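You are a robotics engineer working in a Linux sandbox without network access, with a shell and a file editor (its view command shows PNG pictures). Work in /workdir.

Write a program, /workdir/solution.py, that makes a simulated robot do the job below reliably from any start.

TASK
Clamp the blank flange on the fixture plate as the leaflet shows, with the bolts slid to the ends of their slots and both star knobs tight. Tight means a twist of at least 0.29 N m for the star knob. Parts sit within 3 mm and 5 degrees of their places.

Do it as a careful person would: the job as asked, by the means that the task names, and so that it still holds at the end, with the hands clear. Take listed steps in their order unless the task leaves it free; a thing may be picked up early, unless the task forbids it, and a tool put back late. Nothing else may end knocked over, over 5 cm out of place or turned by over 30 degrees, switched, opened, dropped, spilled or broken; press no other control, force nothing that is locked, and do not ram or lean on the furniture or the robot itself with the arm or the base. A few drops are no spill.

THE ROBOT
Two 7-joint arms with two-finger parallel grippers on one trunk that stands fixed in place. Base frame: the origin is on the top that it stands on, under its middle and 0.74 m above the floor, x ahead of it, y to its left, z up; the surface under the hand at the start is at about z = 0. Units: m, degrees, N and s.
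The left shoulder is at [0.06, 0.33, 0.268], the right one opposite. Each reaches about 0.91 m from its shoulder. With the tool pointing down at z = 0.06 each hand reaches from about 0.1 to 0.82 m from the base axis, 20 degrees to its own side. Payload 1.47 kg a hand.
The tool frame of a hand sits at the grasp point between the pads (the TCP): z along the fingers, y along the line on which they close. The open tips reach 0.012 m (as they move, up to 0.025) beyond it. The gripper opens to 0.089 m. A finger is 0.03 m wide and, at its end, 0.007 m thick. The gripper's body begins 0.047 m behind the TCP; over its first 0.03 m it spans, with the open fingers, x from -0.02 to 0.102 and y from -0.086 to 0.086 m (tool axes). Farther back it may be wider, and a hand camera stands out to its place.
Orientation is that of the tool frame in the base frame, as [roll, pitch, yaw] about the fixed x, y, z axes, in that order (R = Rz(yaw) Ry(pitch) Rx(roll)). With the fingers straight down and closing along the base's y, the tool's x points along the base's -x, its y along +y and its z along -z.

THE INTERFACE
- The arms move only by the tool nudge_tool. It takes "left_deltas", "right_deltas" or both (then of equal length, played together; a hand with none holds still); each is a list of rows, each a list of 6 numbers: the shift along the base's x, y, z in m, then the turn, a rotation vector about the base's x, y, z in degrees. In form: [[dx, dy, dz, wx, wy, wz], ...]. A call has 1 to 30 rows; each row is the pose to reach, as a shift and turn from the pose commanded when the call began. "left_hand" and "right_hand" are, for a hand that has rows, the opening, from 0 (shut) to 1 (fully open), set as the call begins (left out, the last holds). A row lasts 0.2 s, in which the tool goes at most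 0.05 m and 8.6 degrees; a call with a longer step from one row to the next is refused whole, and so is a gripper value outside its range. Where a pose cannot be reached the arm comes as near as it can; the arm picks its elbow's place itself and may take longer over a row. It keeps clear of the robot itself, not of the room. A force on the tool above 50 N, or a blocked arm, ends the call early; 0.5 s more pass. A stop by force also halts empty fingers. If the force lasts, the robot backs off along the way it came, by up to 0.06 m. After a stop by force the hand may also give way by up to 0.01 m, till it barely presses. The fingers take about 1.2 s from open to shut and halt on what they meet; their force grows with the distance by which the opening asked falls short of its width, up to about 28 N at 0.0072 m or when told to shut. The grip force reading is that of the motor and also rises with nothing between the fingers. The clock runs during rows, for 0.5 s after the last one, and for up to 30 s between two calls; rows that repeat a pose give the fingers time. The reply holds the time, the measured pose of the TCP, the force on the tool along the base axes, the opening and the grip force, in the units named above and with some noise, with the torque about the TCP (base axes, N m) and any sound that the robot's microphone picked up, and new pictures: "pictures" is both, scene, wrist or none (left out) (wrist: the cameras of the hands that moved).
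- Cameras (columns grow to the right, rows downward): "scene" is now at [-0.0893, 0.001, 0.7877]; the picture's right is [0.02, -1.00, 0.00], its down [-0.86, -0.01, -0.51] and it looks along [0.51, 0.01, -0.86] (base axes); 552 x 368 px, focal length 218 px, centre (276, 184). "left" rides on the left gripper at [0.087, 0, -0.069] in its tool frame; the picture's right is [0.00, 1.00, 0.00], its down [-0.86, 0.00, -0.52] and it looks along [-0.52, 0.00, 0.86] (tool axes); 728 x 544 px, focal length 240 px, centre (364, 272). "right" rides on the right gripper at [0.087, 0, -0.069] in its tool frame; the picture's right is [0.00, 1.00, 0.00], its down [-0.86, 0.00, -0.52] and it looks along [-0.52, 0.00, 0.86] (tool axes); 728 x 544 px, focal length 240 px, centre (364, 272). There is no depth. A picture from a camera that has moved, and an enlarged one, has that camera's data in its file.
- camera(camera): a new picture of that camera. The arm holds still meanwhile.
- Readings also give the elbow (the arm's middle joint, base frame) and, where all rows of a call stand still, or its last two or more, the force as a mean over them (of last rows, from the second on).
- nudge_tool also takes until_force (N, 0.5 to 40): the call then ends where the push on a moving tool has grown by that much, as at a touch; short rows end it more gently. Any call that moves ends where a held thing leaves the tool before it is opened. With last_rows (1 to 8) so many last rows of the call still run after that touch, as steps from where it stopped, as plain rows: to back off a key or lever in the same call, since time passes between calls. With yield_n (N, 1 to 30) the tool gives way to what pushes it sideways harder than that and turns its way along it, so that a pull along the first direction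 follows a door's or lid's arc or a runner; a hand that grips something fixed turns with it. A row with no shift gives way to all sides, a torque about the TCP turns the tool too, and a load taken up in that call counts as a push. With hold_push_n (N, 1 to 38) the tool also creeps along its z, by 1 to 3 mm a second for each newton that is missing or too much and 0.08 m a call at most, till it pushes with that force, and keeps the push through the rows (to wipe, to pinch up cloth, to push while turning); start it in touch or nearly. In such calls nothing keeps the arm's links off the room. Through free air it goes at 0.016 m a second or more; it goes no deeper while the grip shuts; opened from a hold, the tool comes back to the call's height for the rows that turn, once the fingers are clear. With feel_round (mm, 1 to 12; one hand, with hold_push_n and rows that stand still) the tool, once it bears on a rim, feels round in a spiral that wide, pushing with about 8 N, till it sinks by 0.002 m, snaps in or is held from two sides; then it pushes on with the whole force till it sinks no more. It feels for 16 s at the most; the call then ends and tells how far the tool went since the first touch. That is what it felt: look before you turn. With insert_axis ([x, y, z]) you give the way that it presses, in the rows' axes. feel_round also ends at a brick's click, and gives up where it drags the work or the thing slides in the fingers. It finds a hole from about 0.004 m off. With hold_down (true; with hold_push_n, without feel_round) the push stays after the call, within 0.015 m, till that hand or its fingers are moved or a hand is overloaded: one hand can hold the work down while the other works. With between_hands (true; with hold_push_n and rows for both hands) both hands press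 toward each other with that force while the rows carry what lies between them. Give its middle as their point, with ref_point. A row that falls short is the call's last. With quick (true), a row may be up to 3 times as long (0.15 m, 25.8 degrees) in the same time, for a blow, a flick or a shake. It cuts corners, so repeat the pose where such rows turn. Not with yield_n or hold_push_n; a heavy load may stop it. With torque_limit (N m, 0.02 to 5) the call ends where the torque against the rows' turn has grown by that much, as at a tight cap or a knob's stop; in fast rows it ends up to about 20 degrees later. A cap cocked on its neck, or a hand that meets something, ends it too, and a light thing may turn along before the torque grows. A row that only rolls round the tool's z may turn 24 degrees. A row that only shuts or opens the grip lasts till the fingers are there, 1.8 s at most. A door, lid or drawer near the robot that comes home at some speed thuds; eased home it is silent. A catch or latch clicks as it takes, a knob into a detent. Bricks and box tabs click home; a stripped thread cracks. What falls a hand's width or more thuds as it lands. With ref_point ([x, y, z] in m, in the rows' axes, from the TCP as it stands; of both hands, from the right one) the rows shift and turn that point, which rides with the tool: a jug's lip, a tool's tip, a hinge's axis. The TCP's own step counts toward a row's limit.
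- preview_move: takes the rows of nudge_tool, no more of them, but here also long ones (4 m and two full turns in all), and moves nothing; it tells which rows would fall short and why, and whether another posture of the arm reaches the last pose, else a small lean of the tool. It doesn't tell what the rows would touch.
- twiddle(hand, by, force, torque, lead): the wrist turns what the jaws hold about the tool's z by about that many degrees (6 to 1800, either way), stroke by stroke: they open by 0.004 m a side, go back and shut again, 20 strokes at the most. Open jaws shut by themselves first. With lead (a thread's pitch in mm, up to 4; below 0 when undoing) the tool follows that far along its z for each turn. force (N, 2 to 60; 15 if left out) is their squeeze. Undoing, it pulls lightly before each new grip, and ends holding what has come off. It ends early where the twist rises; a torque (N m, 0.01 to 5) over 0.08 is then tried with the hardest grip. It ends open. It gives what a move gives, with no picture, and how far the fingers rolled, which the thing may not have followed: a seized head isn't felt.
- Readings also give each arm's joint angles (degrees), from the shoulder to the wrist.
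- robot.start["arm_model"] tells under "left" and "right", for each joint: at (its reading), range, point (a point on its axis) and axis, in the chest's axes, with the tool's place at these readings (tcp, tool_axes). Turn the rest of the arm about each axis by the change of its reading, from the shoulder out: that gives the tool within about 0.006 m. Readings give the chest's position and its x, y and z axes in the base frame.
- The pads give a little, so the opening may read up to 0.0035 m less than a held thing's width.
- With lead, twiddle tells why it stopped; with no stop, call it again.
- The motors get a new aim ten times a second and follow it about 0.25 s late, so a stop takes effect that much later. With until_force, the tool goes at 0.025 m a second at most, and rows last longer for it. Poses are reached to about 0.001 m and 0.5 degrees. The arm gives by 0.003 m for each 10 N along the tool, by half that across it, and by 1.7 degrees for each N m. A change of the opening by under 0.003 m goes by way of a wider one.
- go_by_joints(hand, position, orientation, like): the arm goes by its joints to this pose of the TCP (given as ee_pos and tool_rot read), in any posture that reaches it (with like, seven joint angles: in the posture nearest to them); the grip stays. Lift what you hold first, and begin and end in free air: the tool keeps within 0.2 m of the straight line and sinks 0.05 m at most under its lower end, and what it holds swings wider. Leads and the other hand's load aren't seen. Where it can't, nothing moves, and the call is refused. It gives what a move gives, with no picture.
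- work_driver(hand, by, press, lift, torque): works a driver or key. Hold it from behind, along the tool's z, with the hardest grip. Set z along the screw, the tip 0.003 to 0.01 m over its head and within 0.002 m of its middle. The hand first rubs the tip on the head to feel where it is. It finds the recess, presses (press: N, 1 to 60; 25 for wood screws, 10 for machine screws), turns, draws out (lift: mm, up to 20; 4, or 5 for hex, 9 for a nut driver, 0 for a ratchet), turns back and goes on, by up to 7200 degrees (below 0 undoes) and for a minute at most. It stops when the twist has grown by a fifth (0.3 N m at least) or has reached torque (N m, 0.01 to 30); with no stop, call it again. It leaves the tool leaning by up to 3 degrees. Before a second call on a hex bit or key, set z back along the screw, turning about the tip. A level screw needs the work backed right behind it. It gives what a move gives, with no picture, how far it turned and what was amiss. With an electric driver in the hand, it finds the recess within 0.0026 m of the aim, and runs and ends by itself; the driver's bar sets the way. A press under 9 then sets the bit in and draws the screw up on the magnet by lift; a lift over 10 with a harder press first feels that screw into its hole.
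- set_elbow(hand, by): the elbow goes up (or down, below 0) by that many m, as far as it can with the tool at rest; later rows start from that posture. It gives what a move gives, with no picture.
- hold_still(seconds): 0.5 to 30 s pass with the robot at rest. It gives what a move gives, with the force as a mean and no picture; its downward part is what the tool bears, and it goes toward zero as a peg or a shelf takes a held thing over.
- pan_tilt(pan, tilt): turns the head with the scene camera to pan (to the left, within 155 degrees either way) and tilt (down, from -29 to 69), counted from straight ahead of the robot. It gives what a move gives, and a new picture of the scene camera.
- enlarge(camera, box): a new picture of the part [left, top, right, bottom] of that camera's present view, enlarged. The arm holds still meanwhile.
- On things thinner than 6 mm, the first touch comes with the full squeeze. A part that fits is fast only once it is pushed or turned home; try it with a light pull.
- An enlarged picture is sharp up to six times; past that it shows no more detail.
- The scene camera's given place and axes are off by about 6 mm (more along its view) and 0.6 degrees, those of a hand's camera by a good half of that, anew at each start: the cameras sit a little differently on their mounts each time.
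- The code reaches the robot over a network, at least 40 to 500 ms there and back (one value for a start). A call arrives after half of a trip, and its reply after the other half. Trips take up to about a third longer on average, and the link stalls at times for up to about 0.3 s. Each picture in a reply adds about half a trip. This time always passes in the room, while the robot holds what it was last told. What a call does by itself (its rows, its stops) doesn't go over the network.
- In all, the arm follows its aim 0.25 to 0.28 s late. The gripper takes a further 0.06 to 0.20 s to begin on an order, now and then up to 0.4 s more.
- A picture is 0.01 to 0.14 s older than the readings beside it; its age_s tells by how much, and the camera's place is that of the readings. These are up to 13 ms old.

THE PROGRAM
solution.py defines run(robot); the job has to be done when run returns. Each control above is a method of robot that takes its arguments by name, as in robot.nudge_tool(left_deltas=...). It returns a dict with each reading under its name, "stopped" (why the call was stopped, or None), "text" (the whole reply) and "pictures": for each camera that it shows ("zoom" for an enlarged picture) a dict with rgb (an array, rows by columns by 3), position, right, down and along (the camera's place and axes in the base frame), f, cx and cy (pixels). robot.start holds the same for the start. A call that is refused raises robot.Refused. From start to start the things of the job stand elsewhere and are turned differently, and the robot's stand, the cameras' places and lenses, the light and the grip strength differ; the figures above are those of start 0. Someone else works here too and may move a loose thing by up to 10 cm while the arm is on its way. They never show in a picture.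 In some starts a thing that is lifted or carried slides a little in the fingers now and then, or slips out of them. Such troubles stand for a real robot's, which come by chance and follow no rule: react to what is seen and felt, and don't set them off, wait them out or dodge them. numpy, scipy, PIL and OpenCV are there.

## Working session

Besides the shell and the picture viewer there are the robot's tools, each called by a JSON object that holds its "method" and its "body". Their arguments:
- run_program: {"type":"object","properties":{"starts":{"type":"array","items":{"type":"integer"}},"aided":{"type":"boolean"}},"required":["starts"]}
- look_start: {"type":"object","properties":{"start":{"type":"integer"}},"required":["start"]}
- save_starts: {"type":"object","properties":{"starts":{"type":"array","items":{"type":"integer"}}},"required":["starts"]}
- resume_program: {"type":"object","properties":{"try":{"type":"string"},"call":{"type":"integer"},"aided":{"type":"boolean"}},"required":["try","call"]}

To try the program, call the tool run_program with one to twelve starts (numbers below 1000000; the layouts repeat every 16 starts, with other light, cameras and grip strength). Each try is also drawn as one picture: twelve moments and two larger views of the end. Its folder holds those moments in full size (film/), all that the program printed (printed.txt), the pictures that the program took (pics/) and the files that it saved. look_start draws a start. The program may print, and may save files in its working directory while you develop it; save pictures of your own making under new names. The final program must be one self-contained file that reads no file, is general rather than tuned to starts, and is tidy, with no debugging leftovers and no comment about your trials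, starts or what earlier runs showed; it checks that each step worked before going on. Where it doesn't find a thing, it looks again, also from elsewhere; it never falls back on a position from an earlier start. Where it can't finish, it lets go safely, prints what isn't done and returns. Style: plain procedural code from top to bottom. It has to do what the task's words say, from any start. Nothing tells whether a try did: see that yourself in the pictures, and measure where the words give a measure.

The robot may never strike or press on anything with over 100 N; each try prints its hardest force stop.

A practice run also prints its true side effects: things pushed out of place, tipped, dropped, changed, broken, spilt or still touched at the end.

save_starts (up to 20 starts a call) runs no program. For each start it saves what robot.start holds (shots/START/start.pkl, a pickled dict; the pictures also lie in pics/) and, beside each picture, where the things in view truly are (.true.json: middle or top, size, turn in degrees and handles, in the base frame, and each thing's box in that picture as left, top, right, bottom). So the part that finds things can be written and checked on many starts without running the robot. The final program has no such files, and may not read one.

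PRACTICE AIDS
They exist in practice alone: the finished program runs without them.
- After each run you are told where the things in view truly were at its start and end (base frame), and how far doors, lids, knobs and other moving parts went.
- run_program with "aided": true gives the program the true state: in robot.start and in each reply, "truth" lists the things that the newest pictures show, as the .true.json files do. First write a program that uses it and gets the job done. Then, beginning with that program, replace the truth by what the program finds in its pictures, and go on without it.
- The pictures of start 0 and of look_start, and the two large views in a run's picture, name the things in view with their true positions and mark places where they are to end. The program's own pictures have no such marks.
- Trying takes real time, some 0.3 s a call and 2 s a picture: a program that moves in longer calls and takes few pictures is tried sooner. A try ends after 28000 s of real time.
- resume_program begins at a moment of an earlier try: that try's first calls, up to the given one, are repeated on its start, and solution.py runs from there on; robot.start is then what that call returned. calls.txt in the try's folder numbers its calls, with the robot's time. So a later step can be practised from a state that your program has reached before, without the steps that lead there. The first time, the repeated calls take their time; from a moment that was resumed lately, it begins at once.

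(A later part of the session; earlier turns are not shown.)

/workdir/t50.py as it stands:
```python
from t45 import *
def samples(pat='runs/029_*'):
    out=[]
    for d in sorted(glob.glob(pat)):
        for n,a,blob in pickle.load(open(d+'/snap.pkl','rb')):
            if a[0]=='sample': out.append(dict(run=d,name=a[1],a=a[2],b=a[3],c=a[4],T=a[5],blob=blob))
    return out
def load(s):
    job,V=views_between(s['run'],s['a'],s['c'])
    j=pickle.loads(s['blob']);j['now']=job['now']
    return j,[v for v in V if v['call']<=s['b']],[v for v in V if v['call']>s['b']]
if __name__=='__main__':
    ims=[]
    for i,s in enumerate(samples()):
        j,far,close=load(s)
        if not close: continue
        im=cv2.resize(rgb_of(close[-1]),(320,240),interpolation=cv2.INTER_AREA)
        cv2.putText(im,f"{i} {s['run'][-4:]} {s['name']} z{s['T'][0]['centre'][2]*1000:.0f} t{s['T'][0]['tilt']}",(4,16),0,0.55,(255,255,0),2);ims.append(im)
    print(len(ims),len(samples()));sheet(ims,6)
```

{"method": "run_program", "body": {"starts": [5008,5009,5010,5011,5012,5013,5014,5015]}}

```text
start 5008: the program ran to its end; ended at 984 s after 490 calls; force stops 0; side effects: none; picture: runs/034_start5008/film.png
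truly, at the start (base frame, m): centring plug middle [0.177, 0.086, 0.023], turned 138.0 degrees; blank flange middle [0.459, 0.442, 0.016], turned 14.0 degrees; heel post middle [0.369, 0.296, 0.02], turned -12.0 degrees; slot bolt middle [0.362, -0.402, 0.039], turned -164.0 degrees; clamp strap middle [0.513, -0.228, 0.007], turned 117.0 degrees; thick washer middle [0.429, -0.09, 0.004], turned -49.0 degrees; heel post middle [0.194, 0.296, 0.02], turned -94.0 degrees; slot bolt middle [0.377, -0.215, 0.039], turned 136.0 degrees; clamp strap middle [0.363, -0.321, 0.007], turned -175.0 degrees; thick washer middle [0.509, -0.327, 0.004], turned 34.0 degrees; star knob middle [0.17, -0.248, 0.015], turned 35.0 degrees; star knob middle [0.198, -0.332, 0.015], turned -132.0 degrees; leaflet middle [0.607, 0.069, 0.133], turned -95.0 degrees; pin holder middle [0.265, 0.37, 0.011], turned -90.0 degrees
truly, at the end (base frame, m): centring plug middle [0.34, 0.07, 0.043], turned 167.0 degrees; blank flange middle [0.34, 0.07, 0.06], turned -50.0 degrees; heel post middle [0.34, 0.198, 0.042], turned -40.0 degrees; clamp strap middle [0.34, 0.166, 0.061], turned 89.0 degrees; heel post middle [0.34, -0.058, 0.042], turned -122.0 degrees; slot bolt middle [0.339, 0.157, 0.052], turned 177.0 degrees; clamp strap middle [0.339, -0.026, 0.061], turned -88.0 degrees; thick washer middle [0.34, 0.157, 0.072], turned 123.0 degrees; star knob middle [0.34, -0.017, 0.091], turned -46.0 degrees; star knob middle [0.339, 0.157, 0.091], turned -114.0 degrees
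The flange is clamped and both knobs are tight.

start 5009: the program ran to its end; ended at 369 s after 153 calls; force stops 0; side effects: none; picture: runs/034_start5009/film.png
truly, at the start (base frame, m): centring plug middle [0.209, 0.253, 0.023], turned -155.0 degrees; blank flange middle [0.092, 0.166, 0.016], turned -165.0 degrees; heel post middle [0.317, 0.424, 0.02], turned 14.0 degrees; slot bolt middle [0.159, -0.101, 0.039], turned 178.0 degrees; clamp strap middle [0.342, -0.191, 0.007], turned -143.0 degrees; thick washer middle [0.156, -0.019, 0.004], turned -170.0 degrees; heel post middle [0.302, 0.289, 0.02], turned 121.0 degrees; slot bolt middle [0.263, -0.157, 0.039], turned 85.0 degrees; clamp strap middle [0.092, 0.018, 0.007], turned -74.0 degrees; thick washer middle [0.179, -0.198, 0.004], turned 176.0 degrees; star knob middle [0.245, -0.296, 0.015], turned -90.0 degrees; star knob middle [0.237, -0.458, 0.015], turned -48.0 degrees; leaflet middle [0.557, 0.11, 0.133], turned -86.0 degrees; pin holder middle [0.215, 0.37, 0.011], turned -90.0 degrees
truly, at the end (base frame, m): centring plug middle [0.209, 0.253, 0.023], turned -155.0 degrees; blank flange middle [0.092, 0.166, 0.016], turned -165.0 degrees; heel post middle [0.317, 0.424, 0.02], turned 14.0 degrees; slot bolt middle [0.179, -0.024, 0.009], turned 148.0 degrees; clamp strap middle [0.342, -0.191, 0.007], turned -143.0 degrees; thick washer middle [0.156, -0.019, 0.004], turned -170.0 degrees; heel post middle [0.302, 0.289, 0.02], turned 121.0 degrees; slot bolt middle [0.29, 0.156, 0.051], turned 90.0 degrees; clamp strap middle [0.411, -0.291, 0.007], turned -180.0 degrees; thick washer middle [0.179, -0.198, 0.004], turned 176.0 degrees; star knob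 middle [0.245, -0.296, 0.015], turned -90.0 degrees; star knob middle [0.237, -0.458, 0.015], turned -48.0 degrees
the bolt is not where it was; trying again
the strap is not where it was; trying again
Stopped: there is no way to grip the bolt.
Not done: bolt on the right, post on the left, post on the right, plug, flange, strap on the left, strap on the right, washer on the left, washer on the right, knob on the left, knob on the right

start 5010: the program ran to its end; ended at 640 s after 251 calls; force stops 0; side effects: none; picture: runs/034_start5010/film.png
truly, at the start (base frame, m): centring plug middle [0.34, 0.403, 0.023], turned 103.0 degrees; blank flange middle [0.395, 0.532, 0.016], turned -1.0 degrees; heel post middle [0.145, 0.175, 0.02], turned -36.0 degrees; slot bolt middle [0.427, -0.168, 0.039], turned -138.0 degrees; clamp strap middle [0.258, -0.202, 0.007], turned 120.0 degrees; thick washer middle [0.352, -0.245, 0.004], turned -88.0 degrees; heel post middle [0.427, 0.306, 0.02], turned 123.0 degrees; slot bolt middle [0.148, -0.194, 0.039], turned -84.0 degrees; clamp strap middle [0.568, -0.148, 0.007], turned -172.0 degrees; thick washer middle [0.478, -0.164, 0.004], turned 28.0 degrees; star knob middle [0.388, -0.056, 0.015], turned 151.0 degrees; star knob middle [0.195, -0.329, 0.015], turned 96.0 degrees; leaflet middle [0.594, 0.191, 0.133], turned -92.0 degrees; pin holder middle [0.265, 0.47, 0.011], turned -90.0 degrees
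truly, at the end (base frame, m): centring plug middle [0.34, 0.403, 0.023], turned 103.0 degrees; blank flange middle [0.395, 0.532, 0.016], turned -1.0 degrees; heel post middle [0.13, 0.025, 0.012], turned -26.0 degrees; slot bolt middle [0.34, 0.083, 0.051], turned 180.0 degrees; clamp strap middle [0.258, -0.202, 0.007], turned 120.0 degrees; thick washer middle [0.352, -0.245, 0.004], turned -88.0 degrees; heel post middle [0.34, 0.298, 0.042], turned 33.0 degrees; slot bolt middle [0.34, 0.257, 0.051], turned -180.0 degrees; clamp strap middle [0.568, -0.148, 0.007], turned -172.0 degrees; thick washer middle [0.478, -0.164, 0.004], turned 28.0 degrees; star knob middle [0.22, -0.07, 0.015], turned -180.0 degrees; star knob middle [0.195, -0.329, 0.015], turned 96.0 degrees; pin holder middle [0.265, 0.47, 0.011], turned -90.0 degrees
the bolt is not where it was; trying again
the post is not where it was; trying again
the post is not where it was; trying again
Stopped: there is no way to grip the post.
Not done: post on the right, plug, flange, strap on the left, strap on the right, washer on the left, washer on the right, knob on the left, knob on the right

start 5011: the program ran to its end; ended at 960 s after 498 calls; force stops 0; side effects: none; picture: runs/034_start5011/film.png
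truly, at the start (base frame, m): centring plug middle [0.155, 0.232, 0.023], turned -92.0 degrees; blank flange middle [0.402, 0.215, 0.016], turned -177.0 degrees; heel post middle [0.333, 0.379, 0.02], turned -75.0 degrees; slot bolt middle [0.106, -0.088, 0.039], turned -41.0 degrees; clamp strap middle [0.377, -0.438, 0.007], turned 45.0 degrees; thick washer middle [0.152, -0.338, 0.004], turned 96.0 degrees; heel post middle [0.163, 0.084, 0.02], turned -61.0 degrees; slot bolt middle [0.34, -0.35, 0.039], turned 41.0 degrees; clamp strap middle [0.226, -0.34, 0.007], turned 95.0 degrees; thick washer middle [0.195, -0.199, 0.004], turned -44.0 degrees; star knob middle [0.151, -0.426, 0.015], turned 51.0 degrees; star knob middle [0.345, -0.271, 0.015], turned -93.0 degrees; leaflet middle [0.544, -0.087, 0.133], turned -87.0 degrees; pin holder middle [0.265, 0.27, 0.011], turned -90.0 degrees
truly, at the end (base frame, m): centring plug middle [0.34, -0.03, 0.043], turned -94.0 degrees; blank flange middle [0.34, -0.03, 0.06], turned 153.0 degrees; heel post middle [0.34, -0.158, 0.042], turned -135.0 degrees; slot bolt middle [0.339, -0.117, 0.052], turned -4.0 degrees; clamp strap middle [0.34, 0.066, 0.061], turned 90.0 degrees; heel post middle [0.34, 0.098, 0.042], turned -61.0 degrees; clamp strap middle [0.34, -0.126, 0.061], turned -89.0 degrees; thick washer middle [0.34, 0.057, 0.072], turned -14.0 degrees; star knob middle [0.339, -0.117, 0.091], turned 84.0 degrees; star knob middle [0.339, 0.057, 0.091], turned -107.0 degrees
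The flange is clamped and both knobs are tight.

start 5012: the program ran to its end; ended at 958 s after 478 calls; force stops 0; side effects: none; picture: runs/034_start5012/film.png
truly, at the start (base frame, m): centring plug middle [0.163, 0.25, 0.023], turned 86.0 degrees; blank flange middle [0.561, 0.491, 0.016], turned -174.0 degrees; slot bolt middle [0.407, -0.108, 0.039], turned 110.0 degrees; clamp strap middle [0.18, 0.062, 0.007], turned -102.0 degrees; thick washer middle [0.388, -0.18, 0.004], turned 1.0 degrees; heel post middle [0.345, 0.413, 0.02], turned -29.0 degrees; slot bolt middle [0.422, -0.038, 0.039], turned -117.0 degrees; clamp strap middle [0.498, -0.098, 0.007], turned 5.0 degrees; thick washer middle [0.287, -0.233, 0.004], turned 75.0 degrees; star knob middle [0.15, -0.056, 0.015], turned -77.0 degrees; star knob middle [0.23, -0.079, 0.015], turned -42.0 degrees; leaflet middle [0.613, 0.164, 0.133], turned -92.0 degrees; pin holder middle [0.265, 0.47, 0.011], turned -90.0 degrees
truly, at the end (base frame, m): centring plug middle [0.34, 0.17, 0.043], turned 146.0 degrees; blank flange middle [0.34, 0.17, 0.06], turned 155.0 degrees; heel post middle [0.34, 0.042, 0.042], turned -97.0 degrees; slot bolt middle [0.339, 0.257, 0.052], turned 87.0 degrees; clamp strap middle [0.34, 0.266, 0.061], turned 90.0 degrees; thick washer middle [0.339, 0.257, 0.072], turned -30.0 degrees; heel post middle [0.34, 0.298, 0.042], turned -88.0 degrees; clamp strap middle [0.339, 0.075, 0.061], turned -90.0 degrees; star knob middle [0.339, 0.257, 0.091], turned -110.0 degrees; star knob middle [0.339, 0.083, 0.091], turned -97.0 degrees; pin holder middle [0.265, 0.47, 0.011], turned -90.0 degrees
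The flange is clamped and both knobs are tight.

start 5013: the program ran to its end; ended at 922 s after 464 calls; force stops 0; side effects: none; picture: runs/034_start5013/film.png
truly, at the start (base frame, m): centring plug middle [0.097, 0.226, 0.023], turned 45.0 degrees; blank flange middle [0.443, 0.401, 0.016], turned -21.0 degrees; heel post middle [0.328, 0.468, 0.02], turned -60.0 degrees; slot bolt middle [0.413, -0.141, 0.039], turned -79.0 degrees; clamp strap middle [0.273, -0.182, 0.007], turned -19.0 degrees; thick washer middle [0.081, -0.099, 0.004], turned 59.0 degrees; heel post middle [0.44, 0.122, 0.02], turned 4.0 degrees; slot bolt middle [0.189, 0.1, 0.039], turned -41.0 degrees; clamp strap middle [0.293, -0.421, 0.007], turned -122.0 degrees; thick washer middle [0.282, -0.325, 0.004], turned -81.0 degrees; star knob middle [0.495, -0.239, 0.015], turned 2.0 degrees; star knob middle [0.395, -0.301, 0.015], turned 90.0 degrees; leaflet middle [0.605, 0.078, 0.133], turned -91.0 degrees; pin holder middle [0.265, 0.37, 0.011], turned -90.0 degrees
truly, at the end (base frame, m): centring plug middle [0.34, 0.07, 0.043], turned 103.0 degrees; blank flange middle [0.34, 0.07, 0.06], turned -81.0 degrees; heel post middle [0.34, 0.198, 0.042], turned -120.0 degrees; slot bolt middle [0.339, 0.157, 0.052], turned -3.0 degrees; clamp strap middle [0.34, 0.166, 0.061], turned 90.0 degrees; thick washer middle [0.34, 0.157, 0.072], turned 58.0 degrees; heel post middle [0.34, -0.058, 0.042], turned -56.0 degrees; slot bolt middle [0.34, -0.017, 0.052], turned -93.0 degrees; clamp strap middle [0.34, -0.025, 0.061], turned -90.0 degrees; star knob middle [0.339, 0.157, 0.091], turned 1.0 degrees; star knob middle [0.339, -0.017, 0.091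], turned 21.0 degrees
The flange is clamped and both knobs are tight.

start 5014: the program ran to its end; ended at 883 s after 467 calls; force stops 0; side effects: none; picture: runs/034_start5014/film.png
truly, at the start (base frame, m): centring plug middle [0.418, 0.507, 0.023], turned 1.0 degrees; blank flange middle [0.445, 0.381, 0.016], turned -89.0 degrees; heel post middle [0.195, 0.174, 0.02], turned -94.0 degrees; slot bolt middle [0.149, -0.199, 0.039], turned 57.0 degrees; clamp strap middle [0.34, -0.318, 0.007], turned -172.0 degrees; thick washer middle [0.478, -0.235, 0.004], turned 49.0 degrees; heel post middle [0.189, 0.31, 0.02], turned 14.0 degrees; slot bolt middle [0.239, 0.025, 0.039], turned 109.0 degrees; clamp strap middle [0.438, -0.128, 0.007], turned 120.0 degrees; thick washer middle [0.226, -0.124, 0.004], turned 56.0 degrees; star knob middle [0.424, -0.38, 0.015], turned 176.0 degrees; star knob middle [0.123, -0.078, 0.015], turned -128.0 degrees; leaflet middle [0.6, 0.044, 0.133], turned -90.0 degrees; pin holder middle [0.265, 0.37, 0.011], turned -90.0 degrees
truly, at the end (base frame, m): centring plug middle [0.34, 0.07, 0.043], turned -57.0 degrees; blank flange middle [0.34, 0.07, 0.06], turned -119.0 degrees; heel post middle [0.34, 0.198, 0.042], turned -6.0 degrees; clamp strap middle [0.34, -0.026, 0.061], turned -90.0 degrees; thick washer middle [0.34, 0.157, 0.072], turned 139.0 degrees; heel post middle [0.34, -0.058, 0.042], turned 103.0 degrees; slot bolt middle [0.339, 0.157, 0.052], turned 87.0 degrees; clamp strap middle [0.34, 0.166, 0.061], turned 90.0 degrees; star knob middle [0.339, 0.157, 0.091], turned -170.0 degrees; star knob middle [0.339, -0.017, 0.091], turned 134.0 degrees
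The flange is clamped and both knobs are tight.

start 5015: the program ran to its end; ended at 1713 s after 838 calls; force stops 0; side effects: none; picture: runs/034_start5015/film.png
truly, at the start (base frame, m): centring plug middle [0.101, 0.089, 0.023], turned -61.0 degrees; blank flange middle [0.437, 0.15, 0.016], turned -115.0 degrees; heel post middle [0.089, -0.107, 0.02], turned -10.0 degrees; slot bolt middle [0.446, -0.176, 0.039], turned 168.0 degrees; clamp strap middle [0.276, -0.775, 0.007], turned 117.0 degrees; thick washer middle [0.243, -0.453, 0.004], turned -70.0 degrees; heel post middle [0.169, -0.134, 0.02], turned -10.0 degrees; slot bolt middle [0.187, -0.269, 0.039], turned -7.0 degrees; clamp strap middle [0.33, -0.517, 0.007], turned 67.0 degrees; thick washer middle [0.176, -0.612, 0.004], turned 178.0 degrees; star knob middle [0.107, -0.473, 0.015], turned 35.0 degrees; star knob middle [0.307, -0.657, 0.015], turned -15.0 degrees; pin holder middle [0.265, 0.07, 0.011], turned -90.0 degrees; leaflet middle [0.6, -0.331, 0.133], turned -97.0 degrees
truly, at the end (base frame, m): centring plug middle [0.34, -0.23, 0.043], turned -31.0 degrees; blank flange middle [0.34, -0.23, 0.06], turned -144.0 degrees; heel post middle [0.34, -0.358, 0.042], turned 80.0 degrees; clamp strap middle [0.34, -0.135, 0.061], turned 90.0 degrees; thick washer middle [0.34, -0.317, 0.072], turned 49.0 degrees; heel post middle [0.34, -0.102, 0.042], turned 18.0 degrees; slot bolt middle [0.339, -0.143, 0.052], turned 86.0 degrees; clamp strap middle [0.34, -0.325, 0.061], turned -90.0 degrees; thick washer middle [0.34, -0.143, 0.072], turned -33.0 degrees; star knob middle [0.34, -0.317, 0.091], turned 79.0 degrees; star knob middle [0.339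, -0.143, 0.091], turned 0.0 degrees
the bolt is not where it was; trying again
the post is not where it was; trying again
the left arm does not reach the post; trying again
the right arm does not reach the post; trying again
the left arm does not reach the post; trying again
the post does not go into its place; trying again
the post is not where it was; trying again
The flange is clamped and both knobs are tight.
```

```bash
cd /workdir; cmp solution.py old/final_033.py && echo same; ls runs | tail -9; sed -n 55,153p runs/034_start5009/calls.txt | awk '{printf "%s %s %s | ", $1,$2,$4} END{print ""}'; ls runs/034_start5009/pics | tr '\n' ' '
```

```text
same
033_start5007
034_start5008
034_start5009
034_start5010
034_start5011
034_start5012
034_start5013
034_start5014
034_start5015
55 129.4 go_by_joints | 56 130.6 go_by_joints | 57 130.7 preview_move | 58 130.8 enlarge | 59 132.8 nudge_tool | 60 134.8 nudge_tool | 61 135.8 nudge_tool | 62 137.0 nudge_tool | 63 139.4 nudge_tool | 64 139.5 enlarge | 65 141.3 go_by_joints | 66 143.3 go_by_joints | 67 144.3 go_by_joints | 68 144.4 enlarge | 69 146.2 nudge_tool | 70 147.0 nudge_tool | 71 148.5 nudge_tool | 72 149.3 nudge_tool | 73 150.2 nudge_tool | 74 155.4 nudge_tool | 75 156.2 nudge_tool | 76 158.3 nudge_tool | 77 160.5 nudge_tool | 78 163.0 nudge_tool | 79 164.2 nudge_tool | 80 165.8 nudge_tool | 81 165.8 enlarge | 82 171.5 nudge_tool | 83 173.7 go_by_joints | 84 175.6 go_by_joints | 85 178.1 go_by_joints | 86 180.3 go_by_joints | 87 180.3 preview_move | 88 180.6 enlarge | 89 182.5 nudge_tool | 90 184.3 nudge_tool | 91 185.5 nudge_tool | 92 186.9 nudge_tool | 93 189.2 nudge_tool | 94 189.3 enlarge | 95 191.3 go_by_joints | 96 193.3 nudge_tool | 97 195.4 go_by_joints | 98 195.5 enlarge | 99 198.7 go_by_joints | 100 198.8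 enlarge | 101 200.8 go_by_joints | 102 200.9 enlarge | 103 204.1 nudge_tool | 104 205.8 go_by_joints | 105 205.9 enlarge | 106 207.6 go_by_joints | 107 207.7 enlarge | 108 217.3 nudge_tool | 109 219.7 go_by_joints | 110 219.8 enlarge | 111 223.0 go_by_joints | 112 223.1 enlarge | 113 254.3 nudge_tool | 114 257.4 go_by_joints | 115 260.4 go_by_joints | 116 264.8 go_by_joints | 117 267.8 go_by_joints | 118 269.1 go_by_joints | 119 269.2 preview_move | 120 269.3 enlarge | 121 270.7 go_by_joints | 122 272.1 nudge_tool | 123 274.5 go_by_joints | 124 274.5 enlarge | 125 276.2 go_by_joints | 126 276.3 enlarge | 127 303.2 nudge_tool | 128 305.6 go_by_joints | 129 307.5 go_by_joints | 130 310.6 go_by_joints | 131 313.0 go_by_joints | 132 314.0 go_by_joints | 133 314.1 preview_move | 134 314.1 enlarge | 135 316.1 nudge_tool | 136 317.9 nudge_tool | 137 318.8 nudge_tool | 138 320.9 nudge_tool | 139 323.1 nudge_tool | 140 326.0 nudge_tool | 141 326.1 enlarge | 142 328.5 go_by_joints | 143 330.7 go_by_joints | 144 331.9 go_by_joints | 145 332.0 enlarge | 146 333.8 go_by_joints | 147 333.9 enlarge | 148 337.4 nudge_tool | 149 338.6 nudge_tool | 150 340.2 nudge_tool | 151 364.9 go_by_joints | 152 366.1 go_by_joints | 153 369.3 go_by_joints | 
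000_left.json 000_left.png 000_right.json 000_right.png 000_scene.json 000_scene.png 008_scene.json 008_scene.png 012_left.json 012_left.png 014_left.json 014_left.png 017_left.json 017_left.png 020_left.json 020_left.png 022_left.json 022_left.png 025_left.json 025_left.png 027_left.json 027_left.png 029_left.json 029_left.png 032_left.json 032_left.png 034_left.json 034_left.png 040_right.json 040_right.png 043_right.json 043_right.png 045_right.json 045_right.png 048_right.json 048_right.png 050_right.json 050_right.png 053_right.json 053_right.png 055_right.json 055_right.png 057_right.json 057_right.png 060_right.json 060_right.png 062_right.json 062_right.png 072_zoom.json 072_zoom.png 079_zoom.json 079_zoom.png 084_zoom.json 084_zoom.png 099_zoom.json 099_zoom.png 107_zoom.json 107_zoom.png 114_zoom.json 114_zoom.png 119_zoom.json 119_zoom.png 121_zoom.json 121_zoom.png 123_zoom.json 123_zoom.png 127_zoom.json 127_zoom.png 129_zoom.json 129_zoom.png 133_zoom.json 133_zoom.png 135_zoom.json 135_zoom.png 145_zoom.json 145_zoom.png 149_zoom.json 149_zoom.png 151_zoom.json 151_zoom.png 160_zoom.json 160_zoom.png 168_zoom.json 168_zoom.png 172_zoom.json 172_zoom.png 174_zoom.json 174_zoom.png 
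```

View /workdir/runs/034_start5009/film.png

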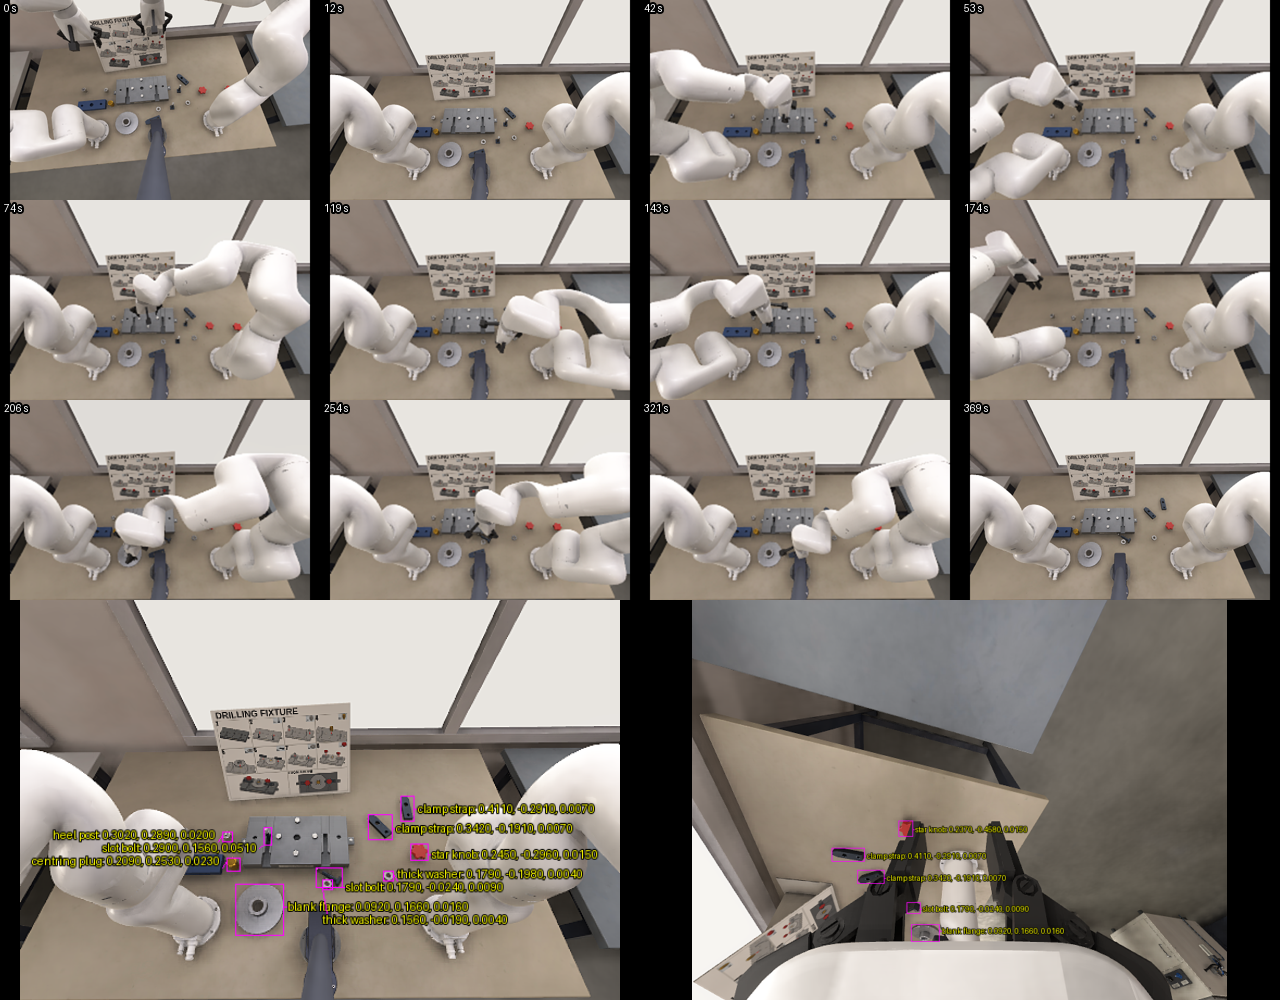

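View /workdir/runs/034_start5010/film.png

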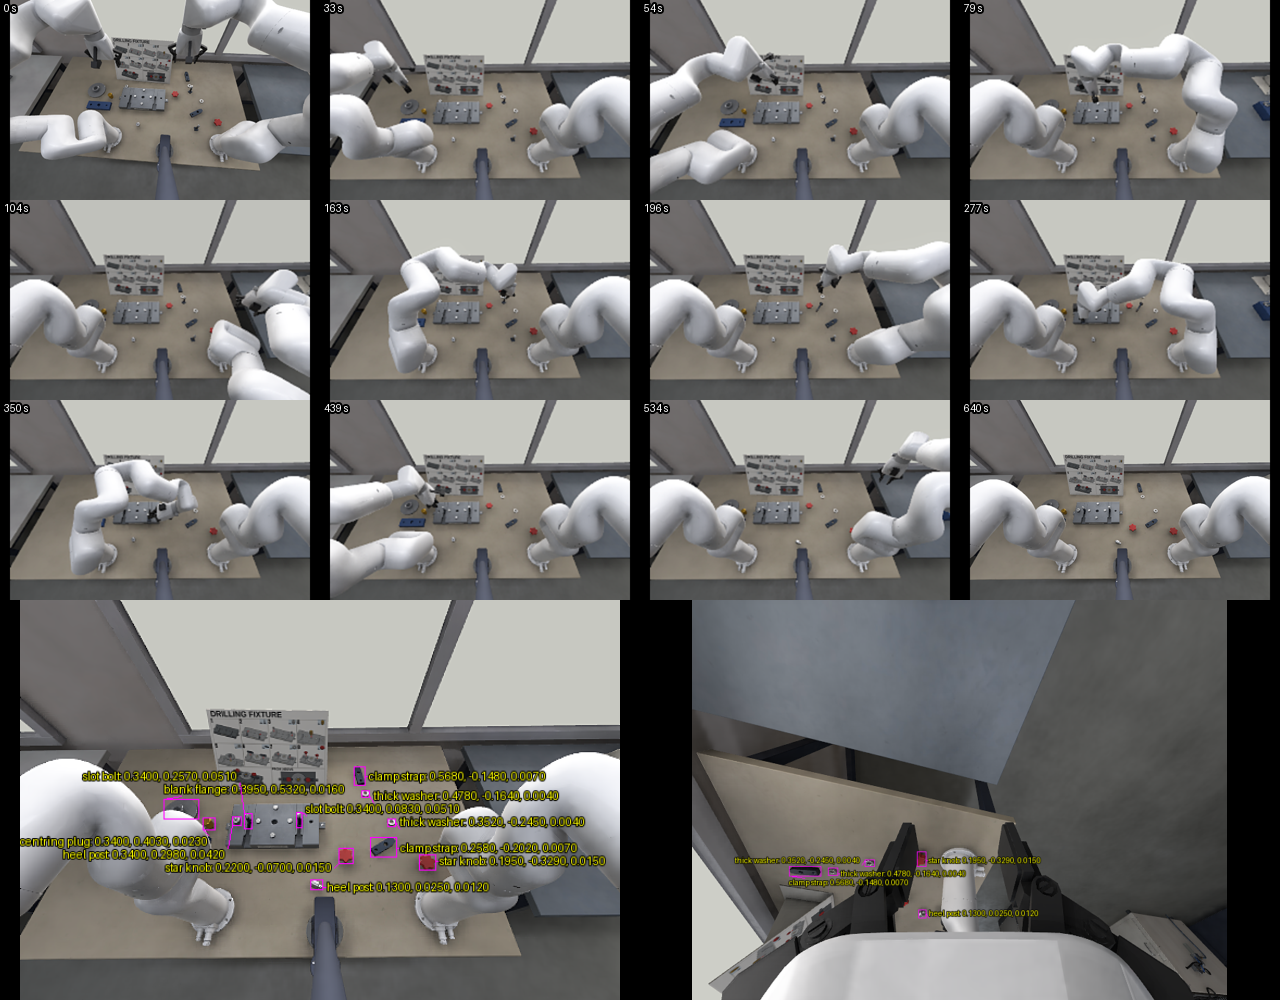

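```bash
cd /workdir; cat devtail.py; cat data.py t45.py; cat t54.py
```

```text
# ---- development logging
import pickle, time, traceback
np.set_printoptions(precision=4, suppress=True, linewidth=200)
_LOG, _SNAP, _J = [], [], {}
_NAMES = {'centring plug': 'plug', 'blank flange': 'flange', 'heel post': 'post', 'slot bolt': 'bolt', 'clamp strap': 'strap', 'thick washer': 'washer', 'star knob': 'knob', 'pin holder': 'holder'}
_OUT = open('debug.txt', 'w')


def _p(*a):
    print(f'[{_J.get("n", 0)}]', *a, file=_OUT, flush=True)


class _Spy:
    def __init__(self, robot):
        self.r, self.start, self.Refused = robot, robot.start, robot.Refused
        _LOG.append(('start', {}, self.slim(robot.start)))

    def slim(self, reply):
        out = dict(reply)
        out['pictures'] = {k: {a: b for a, b in p.items() if a != 'rgb'} for k, p in (reply.get('pictures') or {}).items()}
        return out

    def __getattr__(self, name):
        def go(**kw):
            _J['n'] = _J.get('n', 0) + 1
            try:
                reply = getattr(self.r, name)(**kw)
            except self.Refused as e:
                _LOG.append((name, kw, {'refused': str(e)}))
                _p('   REFUSED', name, kw.get('hand'), np.round(kw.get('position', 0), 3), np.round(kw.get('like', 0)), str(e)[:140])
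                raise
            _LOG.append((name, kw, self.slim(reply)))
            reply = dict(reply)
            if reply.get('pictures'):
                _J['truth'] = reply.get('truth')
            reply.pop('truth', None)
            if name == 'preview_move' and 'fall short' in reply['text']:
                _p('   preview', reply['text'][:400])
            if reply.get('stopped') and not ('until_force' in kw and 'as was asked' in reply['stopped']) or 'feel_round' in kw:
                _p('   stop', name, {k: v for k, v in kw.items() if 'deltas' not in k and k not in ('like', 'orientation', 'position')}, reply['stopped'], [l[:200] for l in reply['text'].split('\n') if 'felt' in l or 'sound' in l or 'heard' in l])
            return reply
        return go


def _true(name, pose):
    T = [t for t in _J.get('truth') or [] if _NAMES.get(t['name']) == name]
    if not T:
        return ''
    m = apply(pose, MODELS[name]['middle'])
    t = min(T, key=lambda t: np.linalg.norm(t['centre'] - m))
    return f"err {((m - t['centre']) * 1000).round(1)} yaw {wrap(yaw_of(pose) - t['yaw'] - 180 * (name == 'strap'), PERIODS.get(name, 1)):.1f} tilt {lean_of(pose):.1f}/{t['tilt']}"


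def _after(fname, report, before=None):
    f = globals()[fname]

    def g(*a, **k):
        b = before(*a, **k) if before else None
        _J['b' + fname] = b
        try:
            r = f(*a, **k)
        except Stuck as e:
            _p(fname, 'raises', type(e).__name__, e)
            raise
        except Exception:
            _p(fname, 'CRASH', traceback.format_exc())
            raise
        t = report(r, *a, **k)
        if t:
            _p(fname, t)
        return r
    globals()[fname] = g


def _snap(job, *a):
    _J['job'] = job
    _SNAP.append((_J.get('n', 0), a, pickle.dumps({k: v for k, v in job.items() if k not in ('robot', 'now')})))
    _p('=====', *a, 't', job['now']['time'])


def _last_examine(r, name, poses, views, reach):
    _J['examine'] = r[1]


def _hold(r, job):
    h = job['held']
    d = inverse(h['grip'])[:3, 3] - inverse(_J['bmeasure_hold'])[:3, 3]
    return f"change {(d * 1000).round(1)} {turn_of(inverse(h['grip']) @ _J['bmeasure_hold']).round(1)} {_true(h['part']['name'], held_pose(job))}"


_after('examine', _last_examine)
_after('match', lambda r, *a: _J.setdefault('m', []).append(r))
_after('calibrate', lambda r, *a: f'{r[0][:2, 3]} {yaw_of(r[0]):.2f} score {r[2]:.2f}')
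_after('detect', lambda r, *a: ' '.join(f"{p['name']}({p['pose'][0, 3]:.3f},{p['pose'][1, 3]:.3f},{lean_of(p['pose']):.0f}) {p['score']:.2f}" for p in r) or 'nothing')
_after('fit_part', lambda r, *a: None, _snap)
_after('try_step', lambda r, *a: None)
_after('survey', lambda r, *a: None)
_after('plan_step', lambda r, *a: f"{r['hand']} cost {r['cost']:.1f} relay {r.get('relay')} open {r['opening']:.3f} at {r['part']['pose'][:3, 3]} pitch {180 - lean_of(r['grip']):.0f} yaw {yaw_of(r['target'] @ r['grip']):.0f}")
_after('confirm', lambda r, job, hand, part: f"{r} {_J.get('examine', 0):.2f} moved {((part['pose'][:3, 3] - _J['bconfirm']) * 1000).round(1)} {_true(part['name'], part['pose'])}", lambda job, hand, part: part['pose'][:3, 3].copy())
_after('check_hold', lambda r, job: None)
_after('feel_down', lambda r, job, hand, width: f"z {reading(job, hand, 'ee_pos')[2]} F {reading(job, hand, 'contact_force')} {bool(job['now']['stopped'])}")
_after('take_in_place', lambda r, job, part, side: f"{r['hand']} cost {r['cost']:.1f}")
_after('search_plate', lambda r, job, name, seats: f'missing {missing(job)[name]}')
_after('put_away', lambda r, job: 'done')
_after('let_down', lambda r, job: 'done')
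_after('find_again', lambda r, job, part: f"last {part['pose'][:3, 3]}")
_after('take', lambda r, job, plan: f"width {opening_of(job, plan['hand'])} z {reading(job, plan['hand'], 'ee_pos')[2]} F {reading(job, plan['hand'], 'contact_force')}")
_after('measure_hold', _hold, lambda job: job['held']['grip'])
_after('push_to', lambda r, job, *a, **k: f"left {((a[0] - held_pose(job))[:3, 3] * 1000).round(1)} F {reading(job, job['held']['hand'], 'contact_force')} {'stop' if job['now']['stopped'] else ''}")
_after('nudge', lambda r, job, hand, row, rows=1, **k: k.get('until_force') == 8 and f"row {(np.array(row[:3]) * 1000).round(1)} at {(reading(job, hand, 'ee_pos') * 1000).round(1)} F {reading(job, hand, 'contact_force')} free {r}")
_after('lower', lambda r, job, target, entry: f"{r} off {((held_pose(job) - target)[:3, 3] * 1000).round(1)}")
_after('screw_tight', lambda r, job, axis: f"z {held_pose(job)[2, 3]:.4f} M {reading(job, job['held']['hand'], 'moment')}")
_after('check_seat', lambda r, job, hand, part, side: f"{((part['pose'] - seat_of(job, part['name'], side))[:3, 3] * 1000).round(1)}")
_after('measure_on_plate', lambda r, job, part, views: f"{part['name']} score {r:.2f} {part['pose'][:3, 3]} {_true(part['name'], part['pose'])}")
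_run = run


def run(robot):
    t = time.process_time()
    try:
        _run(_Spy(robot))
    except Exception:
        print(traceback.format_exc())
    import resource
    print('cpu', round(time.process_time() - t), 'MB', resource.getrusage(resource.RUSAGE_SELF).ru_maxrss // 1024)
    pickle.dump(_LOG, open('log.pkl', 'wb'))
    pickle.dump(_SNAP, open('snap.pkl', 'wb'))
    _OUT.close()
from core import *
def run_views(d):
    """views (nominal mounts), scene view and truth from a dev run folder"""
    log=pickle.load(open(d+'/log.pkl','rb'));files=sorted(f for f in glob.glob(d+'/pics/*.png') if not f.split('/')[-1].startswith('000'))
    now={};views=[];truth={};scene=None;k=0
    for n,(name,kw,r) in enumerate(log):
        now.update(r)
        for t in r.get('truth') or []: truth.setdefault((t['name'],tuple(np.round(t['centre'],2))),t)
        if name=='start':start=r;continue
        for cam,p in (r.get('pictures') or {}).items():
            p=dict(p,rgb=np.array(Image.open(files[k]).convert('RGB')));k+=1
            if cam=='scene': scene=scene_view(p);continue
            h=kw.get('camera',cam);job=dict(now=now);tool=tool_pose(job,h)
            v=dict(view_of(p,tool@MOUNT,[(gripper_shape(round(opening_of(job,h)/MM),with_camera=False),tool)]),hand=h,tool=tool,call=n,truth=r.get('truth'),file=files[k-1])
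            views.append(v)
    return dict(views=views,scene=scene,truth=list(truth.values()),start=start,log=log)
RUNS=sorted(glob.glob('/workdir/runs/01[56]_start*'),key=lambda d:int(d.split('start')[1]))
NAMES={'centring plug':'plug','blank flange':'flange','heel post':'post','slot bolt':'bolt','clamp strap':'strap','thick washer':'washer','star knob':'knob','pin holder':'holder'}
def true_things(truth):
    out=[]
    for t in truth:
        if t['name'] in NAMES:
            n=NAMES[t['name']];out.append(dict(name=n,pose=frame((*t['centre'][:2],0),(0,0,t['yaw']+{'strap':180,'holder':90}.get(n,0)))))
    return out
def printed_poses(d):
    out=[]
    for l in open(d+'/printed.txt').read().split('\n')[:2]:
        txt=l.replace('[',' ').replace(']',' ').split();out.append(frame([float(x) for x in txt[1:4]],(0,0,float(txt[4]))))
    return out
def calibrated(d):
    D=run_views(d);P,M,leaf=pickle.load(open('/workdir/cal16.pkl','rb'))[d]
    for v in D['views']: v['pose']=v['tool']@M[v['hand']]
    arms={h:arm_model(D['start'],h) for h in HANDS}
    D['fixed']=[dict(name='mast',pose=frame())]+[dict(name='column',pose=frame(a['shoulder']*[1,1,0])) for a in arms.values()]+[dict(name='plate',pose=P),dict(name='leaflet',pose=leaf)]
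    D['true']=true_things(D['truth']);D['plate']=P;D['arms']=arms;D['mounts']=M
    return D
def zooms(d):
    """all enlarged hand views of a full dev run, with calibrated mounts; each with the nearest true part to the picture's middle"""
    log=pickle.load(open(d+'/log.pkl','rb'));snaps=pickle.load(open(d+'/snap.pkl','rb'))
    files=sorted(f for f in glob.glob(d+'/pics/*.png') if not f.split('/')[-1].startswith('000'))
    now={};k=0;out=[]
    for n,(name,kw,r) in enumerate(log):
        now.update(r)
        if name=='start':continue
        for cam,p in (r.get('pictures') or {}).items():
            k+=1
            if cam!='zoom' or n<=snaps[0][0]:continue
            sn=[s for s in snaps if s[0]<n][-1];job=pickle.loads(sn[2]);job['now']=now
            h=kw['camera'];tool=tool_pose(job,h);w=opening_of(job,h)
            def load(p=p,f=files[k-1],tool=tool,job=job,h=h,w=w):
                return dict(view_of(dict(p,rgb=np.array(Image.open(f).convert('RGB'))),tool@job['mounts'][h],[(gripper_shape(round(w/MM),with_camera=False),tool)]),hand=h,tool=tool,**job['tints'][h])
            part=sn[1][0];T=[t for t in r.get('truth') or [] if NAMES.get(t['name'])==part]
            if not T:continue
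            t=min(T,key=lambda t:np.linalg.norm(t['centre']-tool[:3,3]))
            if np.linalg.norm(t['centre']-tool[:3,3])>0.15:continue
            pose=frame(t['centre'],(0,0,t['yaw']+180*(part=='strap')))@frame(-MODELS[part]['middle'])
            kind='held' if w<width_of(part)+0.004 else 'seat' if pose[2,3]>0.006 else 'rest'
            things=[x for x in job['things'] if x['name']!=part or any(x is y for y in job['seated'].values())]
            out.append(dict(run=d,call=n,name=part,side=sn[1][1],kind=kind,pose=pose,tilt=t['tilt'],load=load,tool=tool,things=things,job=job,file=files[k-1]))
    return out
def job_at(d,call):
    log=pickle.load(open(d+'/log.pkl','rb'));snaps=pickle.load(open(d+'/snap.pkl','rb'))
    sn=[s for s in snaps if s[0]<=call][-1];job=pickle.loads(sn[2]);now={}
    for name,kw,r in log[:call+1]: now.update(r)
    job['now']=now;return job,sn[1]
from data import *
def views_between(d,a,b):
    log=pickle.load(open(d+'/log.pkl','rb'));job,_=job_at(d,a)
    out=[];now={};k=0;files=sorted((f for f in glob.glob(d+'/pics/*.png') if not f.split('/')[-1].startswith('000')),key=lambda f:int(f.split('/')[-1].split('_')[0]))
    for n,(name,kw,r) in enumerate(log):
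        now.update(r)
        if name=='start':continue
        for cam,p in (r.get('pictures') or {}).items():
            k+=1
            if not a<=n<=b or cam=='scene':continue
            f=files[k-1];h=kw['camera'];job['now']=now;tool=tool_pose(job,h)
            out.append(dict(view_of(dict(p,rgb=np.array(Image.open(f).convert('RGB'))),tool@job['mounts'][h],[(gripper_shape(round(opening_of(job,h)/MM),with_camera=False),tool)]),hand=h,tool=tool,call=n,truth=r.get('truth'),**job['tints'][h]))
    return job,out
if __name__=='__main__':
    d='runs/027_start1037'
    job,V=views_between(d,194,250)
    print([v['call'] for v in V])
    T=[t for v in V for t in v['truth'] if t['name']=='heel post' and t['tilt']>45][-1];print(T)
    known=[t for t in job['things'] if t['name']!='post']+[job['seated']['post',1]]
    far=[v for v in V if v['call']<=203]
    f=detect(far+[v for v in V if 204<=v['call']<=208],known,dict(post=1),np.array([0.5415,0.3498,0]),(0.2,0.2),True)
    print(f)
    p=f[0]['pose'];print('axis yaw',np.degrees(np.arctan2(p[1,2],p[0,2])))
    close=[among(v,known) for v in V if 209<=v['call']<=214]
    q,s=examine('post',[p],close,0.008);print('single',s,np.degrees(np.arctan2(q[1,2],q[0,2])))
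    mid=middle_of(f[0])*[1,1,0]
    q2,s=examine('post',[shifted(x,mid) for x in resting_poses('post',True)],close,0.008);print('all',s,np.degrees(np.arctan2(q2[1,2],q2[0,2])),apply(q2,MODELS['post']['middle']))
    ims=[]
    for v in close:
        print(v['call'],edge_scores(MODELS['post'],q2,v,np.zeros((1,3)),0.002),colour_scores(MODELS['post'],q2,v,np.zeros((1,3))))
        im=overlay(v,[(MODELS['post'],q,(255,0,0)),(MODELS['post'],q2)],1);ims.append(im)
    sheet(ims,len(ims),w=600)
from t50 import *
S=samples();P=pickle.load(open('sample_poses.pkl','rb'))
def setup(i):
    s=S[i];j=pickle.loads(s['blob']);j['now']=job_at(s['run'],s['a'])[0]['now'];j['refused']=[]
    j['things']=[t for t in j['things'] if t['pose'][2,3]>-0.5 and not has_fallen(t)]
    pose=P[i]
    if S[i]['T'][0]['tilt']%180==0:
        m=apply(pose,MODELS[s['name']]['middle']);pose=frame(m,UP*yaw_of(pose))@frame(turn=(180*(lean_of(pose)>90),0,0))@frame(-MODELS[s['name']]['middle'])
        pose=shifted(pose,UP*(S[i]['T'][0]['centre'][2]-m[2]))
    part=dict(name=s['name'],pose=pose);j['things'].append(part)
    return j,part
def show(p):
    if p['cost']==np.inf: return 'inf'
    g=p['grip'];return f"cost {p['cost']:.1f} {p['hand']} open {p['opening']*1000:.0f} pitch {180-lean_of(g):.0f} pick lean {180-lean_of(p['part']['pose']@g):.0f} place lean {180-lean_of(p['target']@g):.0f} to {lean_of(p['target']):.0f} tcp {(g[:3,3]*1000).round()}"
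if __name__=='__main__':
  for i in (map(int,sys.argv[1:]) if sys.argv[1:] else range(32)):
    j,part=setup(i);t=time.time()
    print(i,part['name'],f"{lean_of(part['pose']):.0f}",(apply(inverse(j['plate']['pose']),middle_of(part))*1000).round(),show(plan_relay(j,part)),f'{time.time()-t:.0f}s',flush=True)
```

```bash
cd /workdir; sed -n 150,251p runs/034_start5010/calls.txt | awk '{printf "%s %s %s | ", $1,$2,$4} END{print ""}'; python3 - <<'EOF'
from PIL import Image,ImageDraw
import glob
def sheet(files,name,cols,w):
    ims=[]
    for f in files:
        im=Image.open(f).convert('RGB');im=im.resize((w,w*3//4));ImageDraw.Draw(im).text((3,3),f.split('/')[-1],fill=(255,255,0));ims.append(im)
    S=Image.new('RGB',(w*cols,w*3//4*((len(ims)+cols-1)//cols)))
    for i,im in enumerate(ims): S.paste(im,(i%cols*w,i//cols*(w*3//4)))
    S.save(name)
sheet(sorted(glob.glob('runs/034_start5010/pics/*zoom.png'))[-20:],'pics/a.png',5,320)
sheet(sorted(glob.glob('runs/034_start5009/pics/*zoom.png'))[-16:],'pics/b.png',4,360)
EOF
```

```text
150 384.7 nudge_tool | 151 387.3 go_by_joints | 152 387.7 enlarge | 153 391.4 go_by_joints | 154 391.8 enlarge | 155 416.8 nudge_tool | 156 419.3 go_by_joints | 157 420.5 go_by_joints | 158 420.9 preview_move | 159 421.3 enlarge | 160 423.8 nudge_tool | 161 425.9 nudge_tool | 162 427.2 nudge_tool | 163 428.9 nudge_tool | 164 432.5 nudge_tool | 165 432.9 enlarge | 166 436.0 go_by_joints | 167 439.1 go_by_joints | 168 440.5 go_by_joints | 169 440.9 enlarge | 170 443.4 go_by_joints | 171 443.8 enlarge | 172 446.2 nudge_tool | 173 447.3 nudge_tool | 174 449.4 nudge_tool | 175 455.3 nudge_tool | 176 456.8 nudge_tool | 177 458.7 nudge_tool | 178 459.1 enlarge | 179 478.2 nudge_tool | 180 480.0 go_by_joints | 181 483.0 go_by_joints | 182 484.3 go_by_joints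 | 183 484.7 preview_move | 184 485.1 enlarge | 185 487.9 nudge_tool | 186 490.0 nudge_tool | 187 491.3 nudge_tool | 188 493.0 nudge_tool | 189 495.9 nudge_tool | 190 496.3 enlarge | 191 499.8 go_by_joints | 192 502.2 go_by_joints | 193 503.3 go_by_joints | 194 505.6 nudge_tool | 195 507.2 go_by_joints | 196 507.6 enlarge | 197 511.4 go_by_joints | 198 511.8 enlarge | 199 514.3 go_by_joints | 200 514.7 enlarge | 201 524.5 nudge_tool | 202 527.2 go_by_joints | 203 530.3 go_by_joints | 204 533.3 go_by_joints | 205 535.4 go_by_joints | 206 535.8 preview_move | 207 536.2 enlarge | 208 538.9 go_by_joints | 209 540.8 nudge_tool | 210 543.0 go_by_joints | 211 543.4 enlarge | 212 547.1 go_by_joints | 213 547.6 enlarge | 214 550.1 go_by_joints | 215 550.5 enlarge | 216 555.9 nudge_tool | 217 558.4 go_by_joints | 218 558.8 enlarge | 219 562.5 go_by_joints | 220 562.9 enlarge | 221 585.6 nudge_tool | 222 588.1 go_by_joints | 223 588.5 preview_move | 224 588.9 enlarge | 225 591.6 nudge_tool | 226 593.7 nudge_tool | 227 595.0 nudge_tool | 228 597.2 nudge_tool | 229 600.3 nudge_tool | 230 600.7 enlarge | 231 603.7 go_by_joints | 232 605.6 go_by_joints | 233 607.0 go_by_joints | 234 607.5 enlarge | 235 611.9 nudge_tool | 236 613.4 nudge_tool | 237 615.3 nudge_tool | 238 632.8 go_by_joints | 239 634.4 go_by_joints | 240 637.0 go_by_joints | 241 640.1 go_by_joints | 
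```

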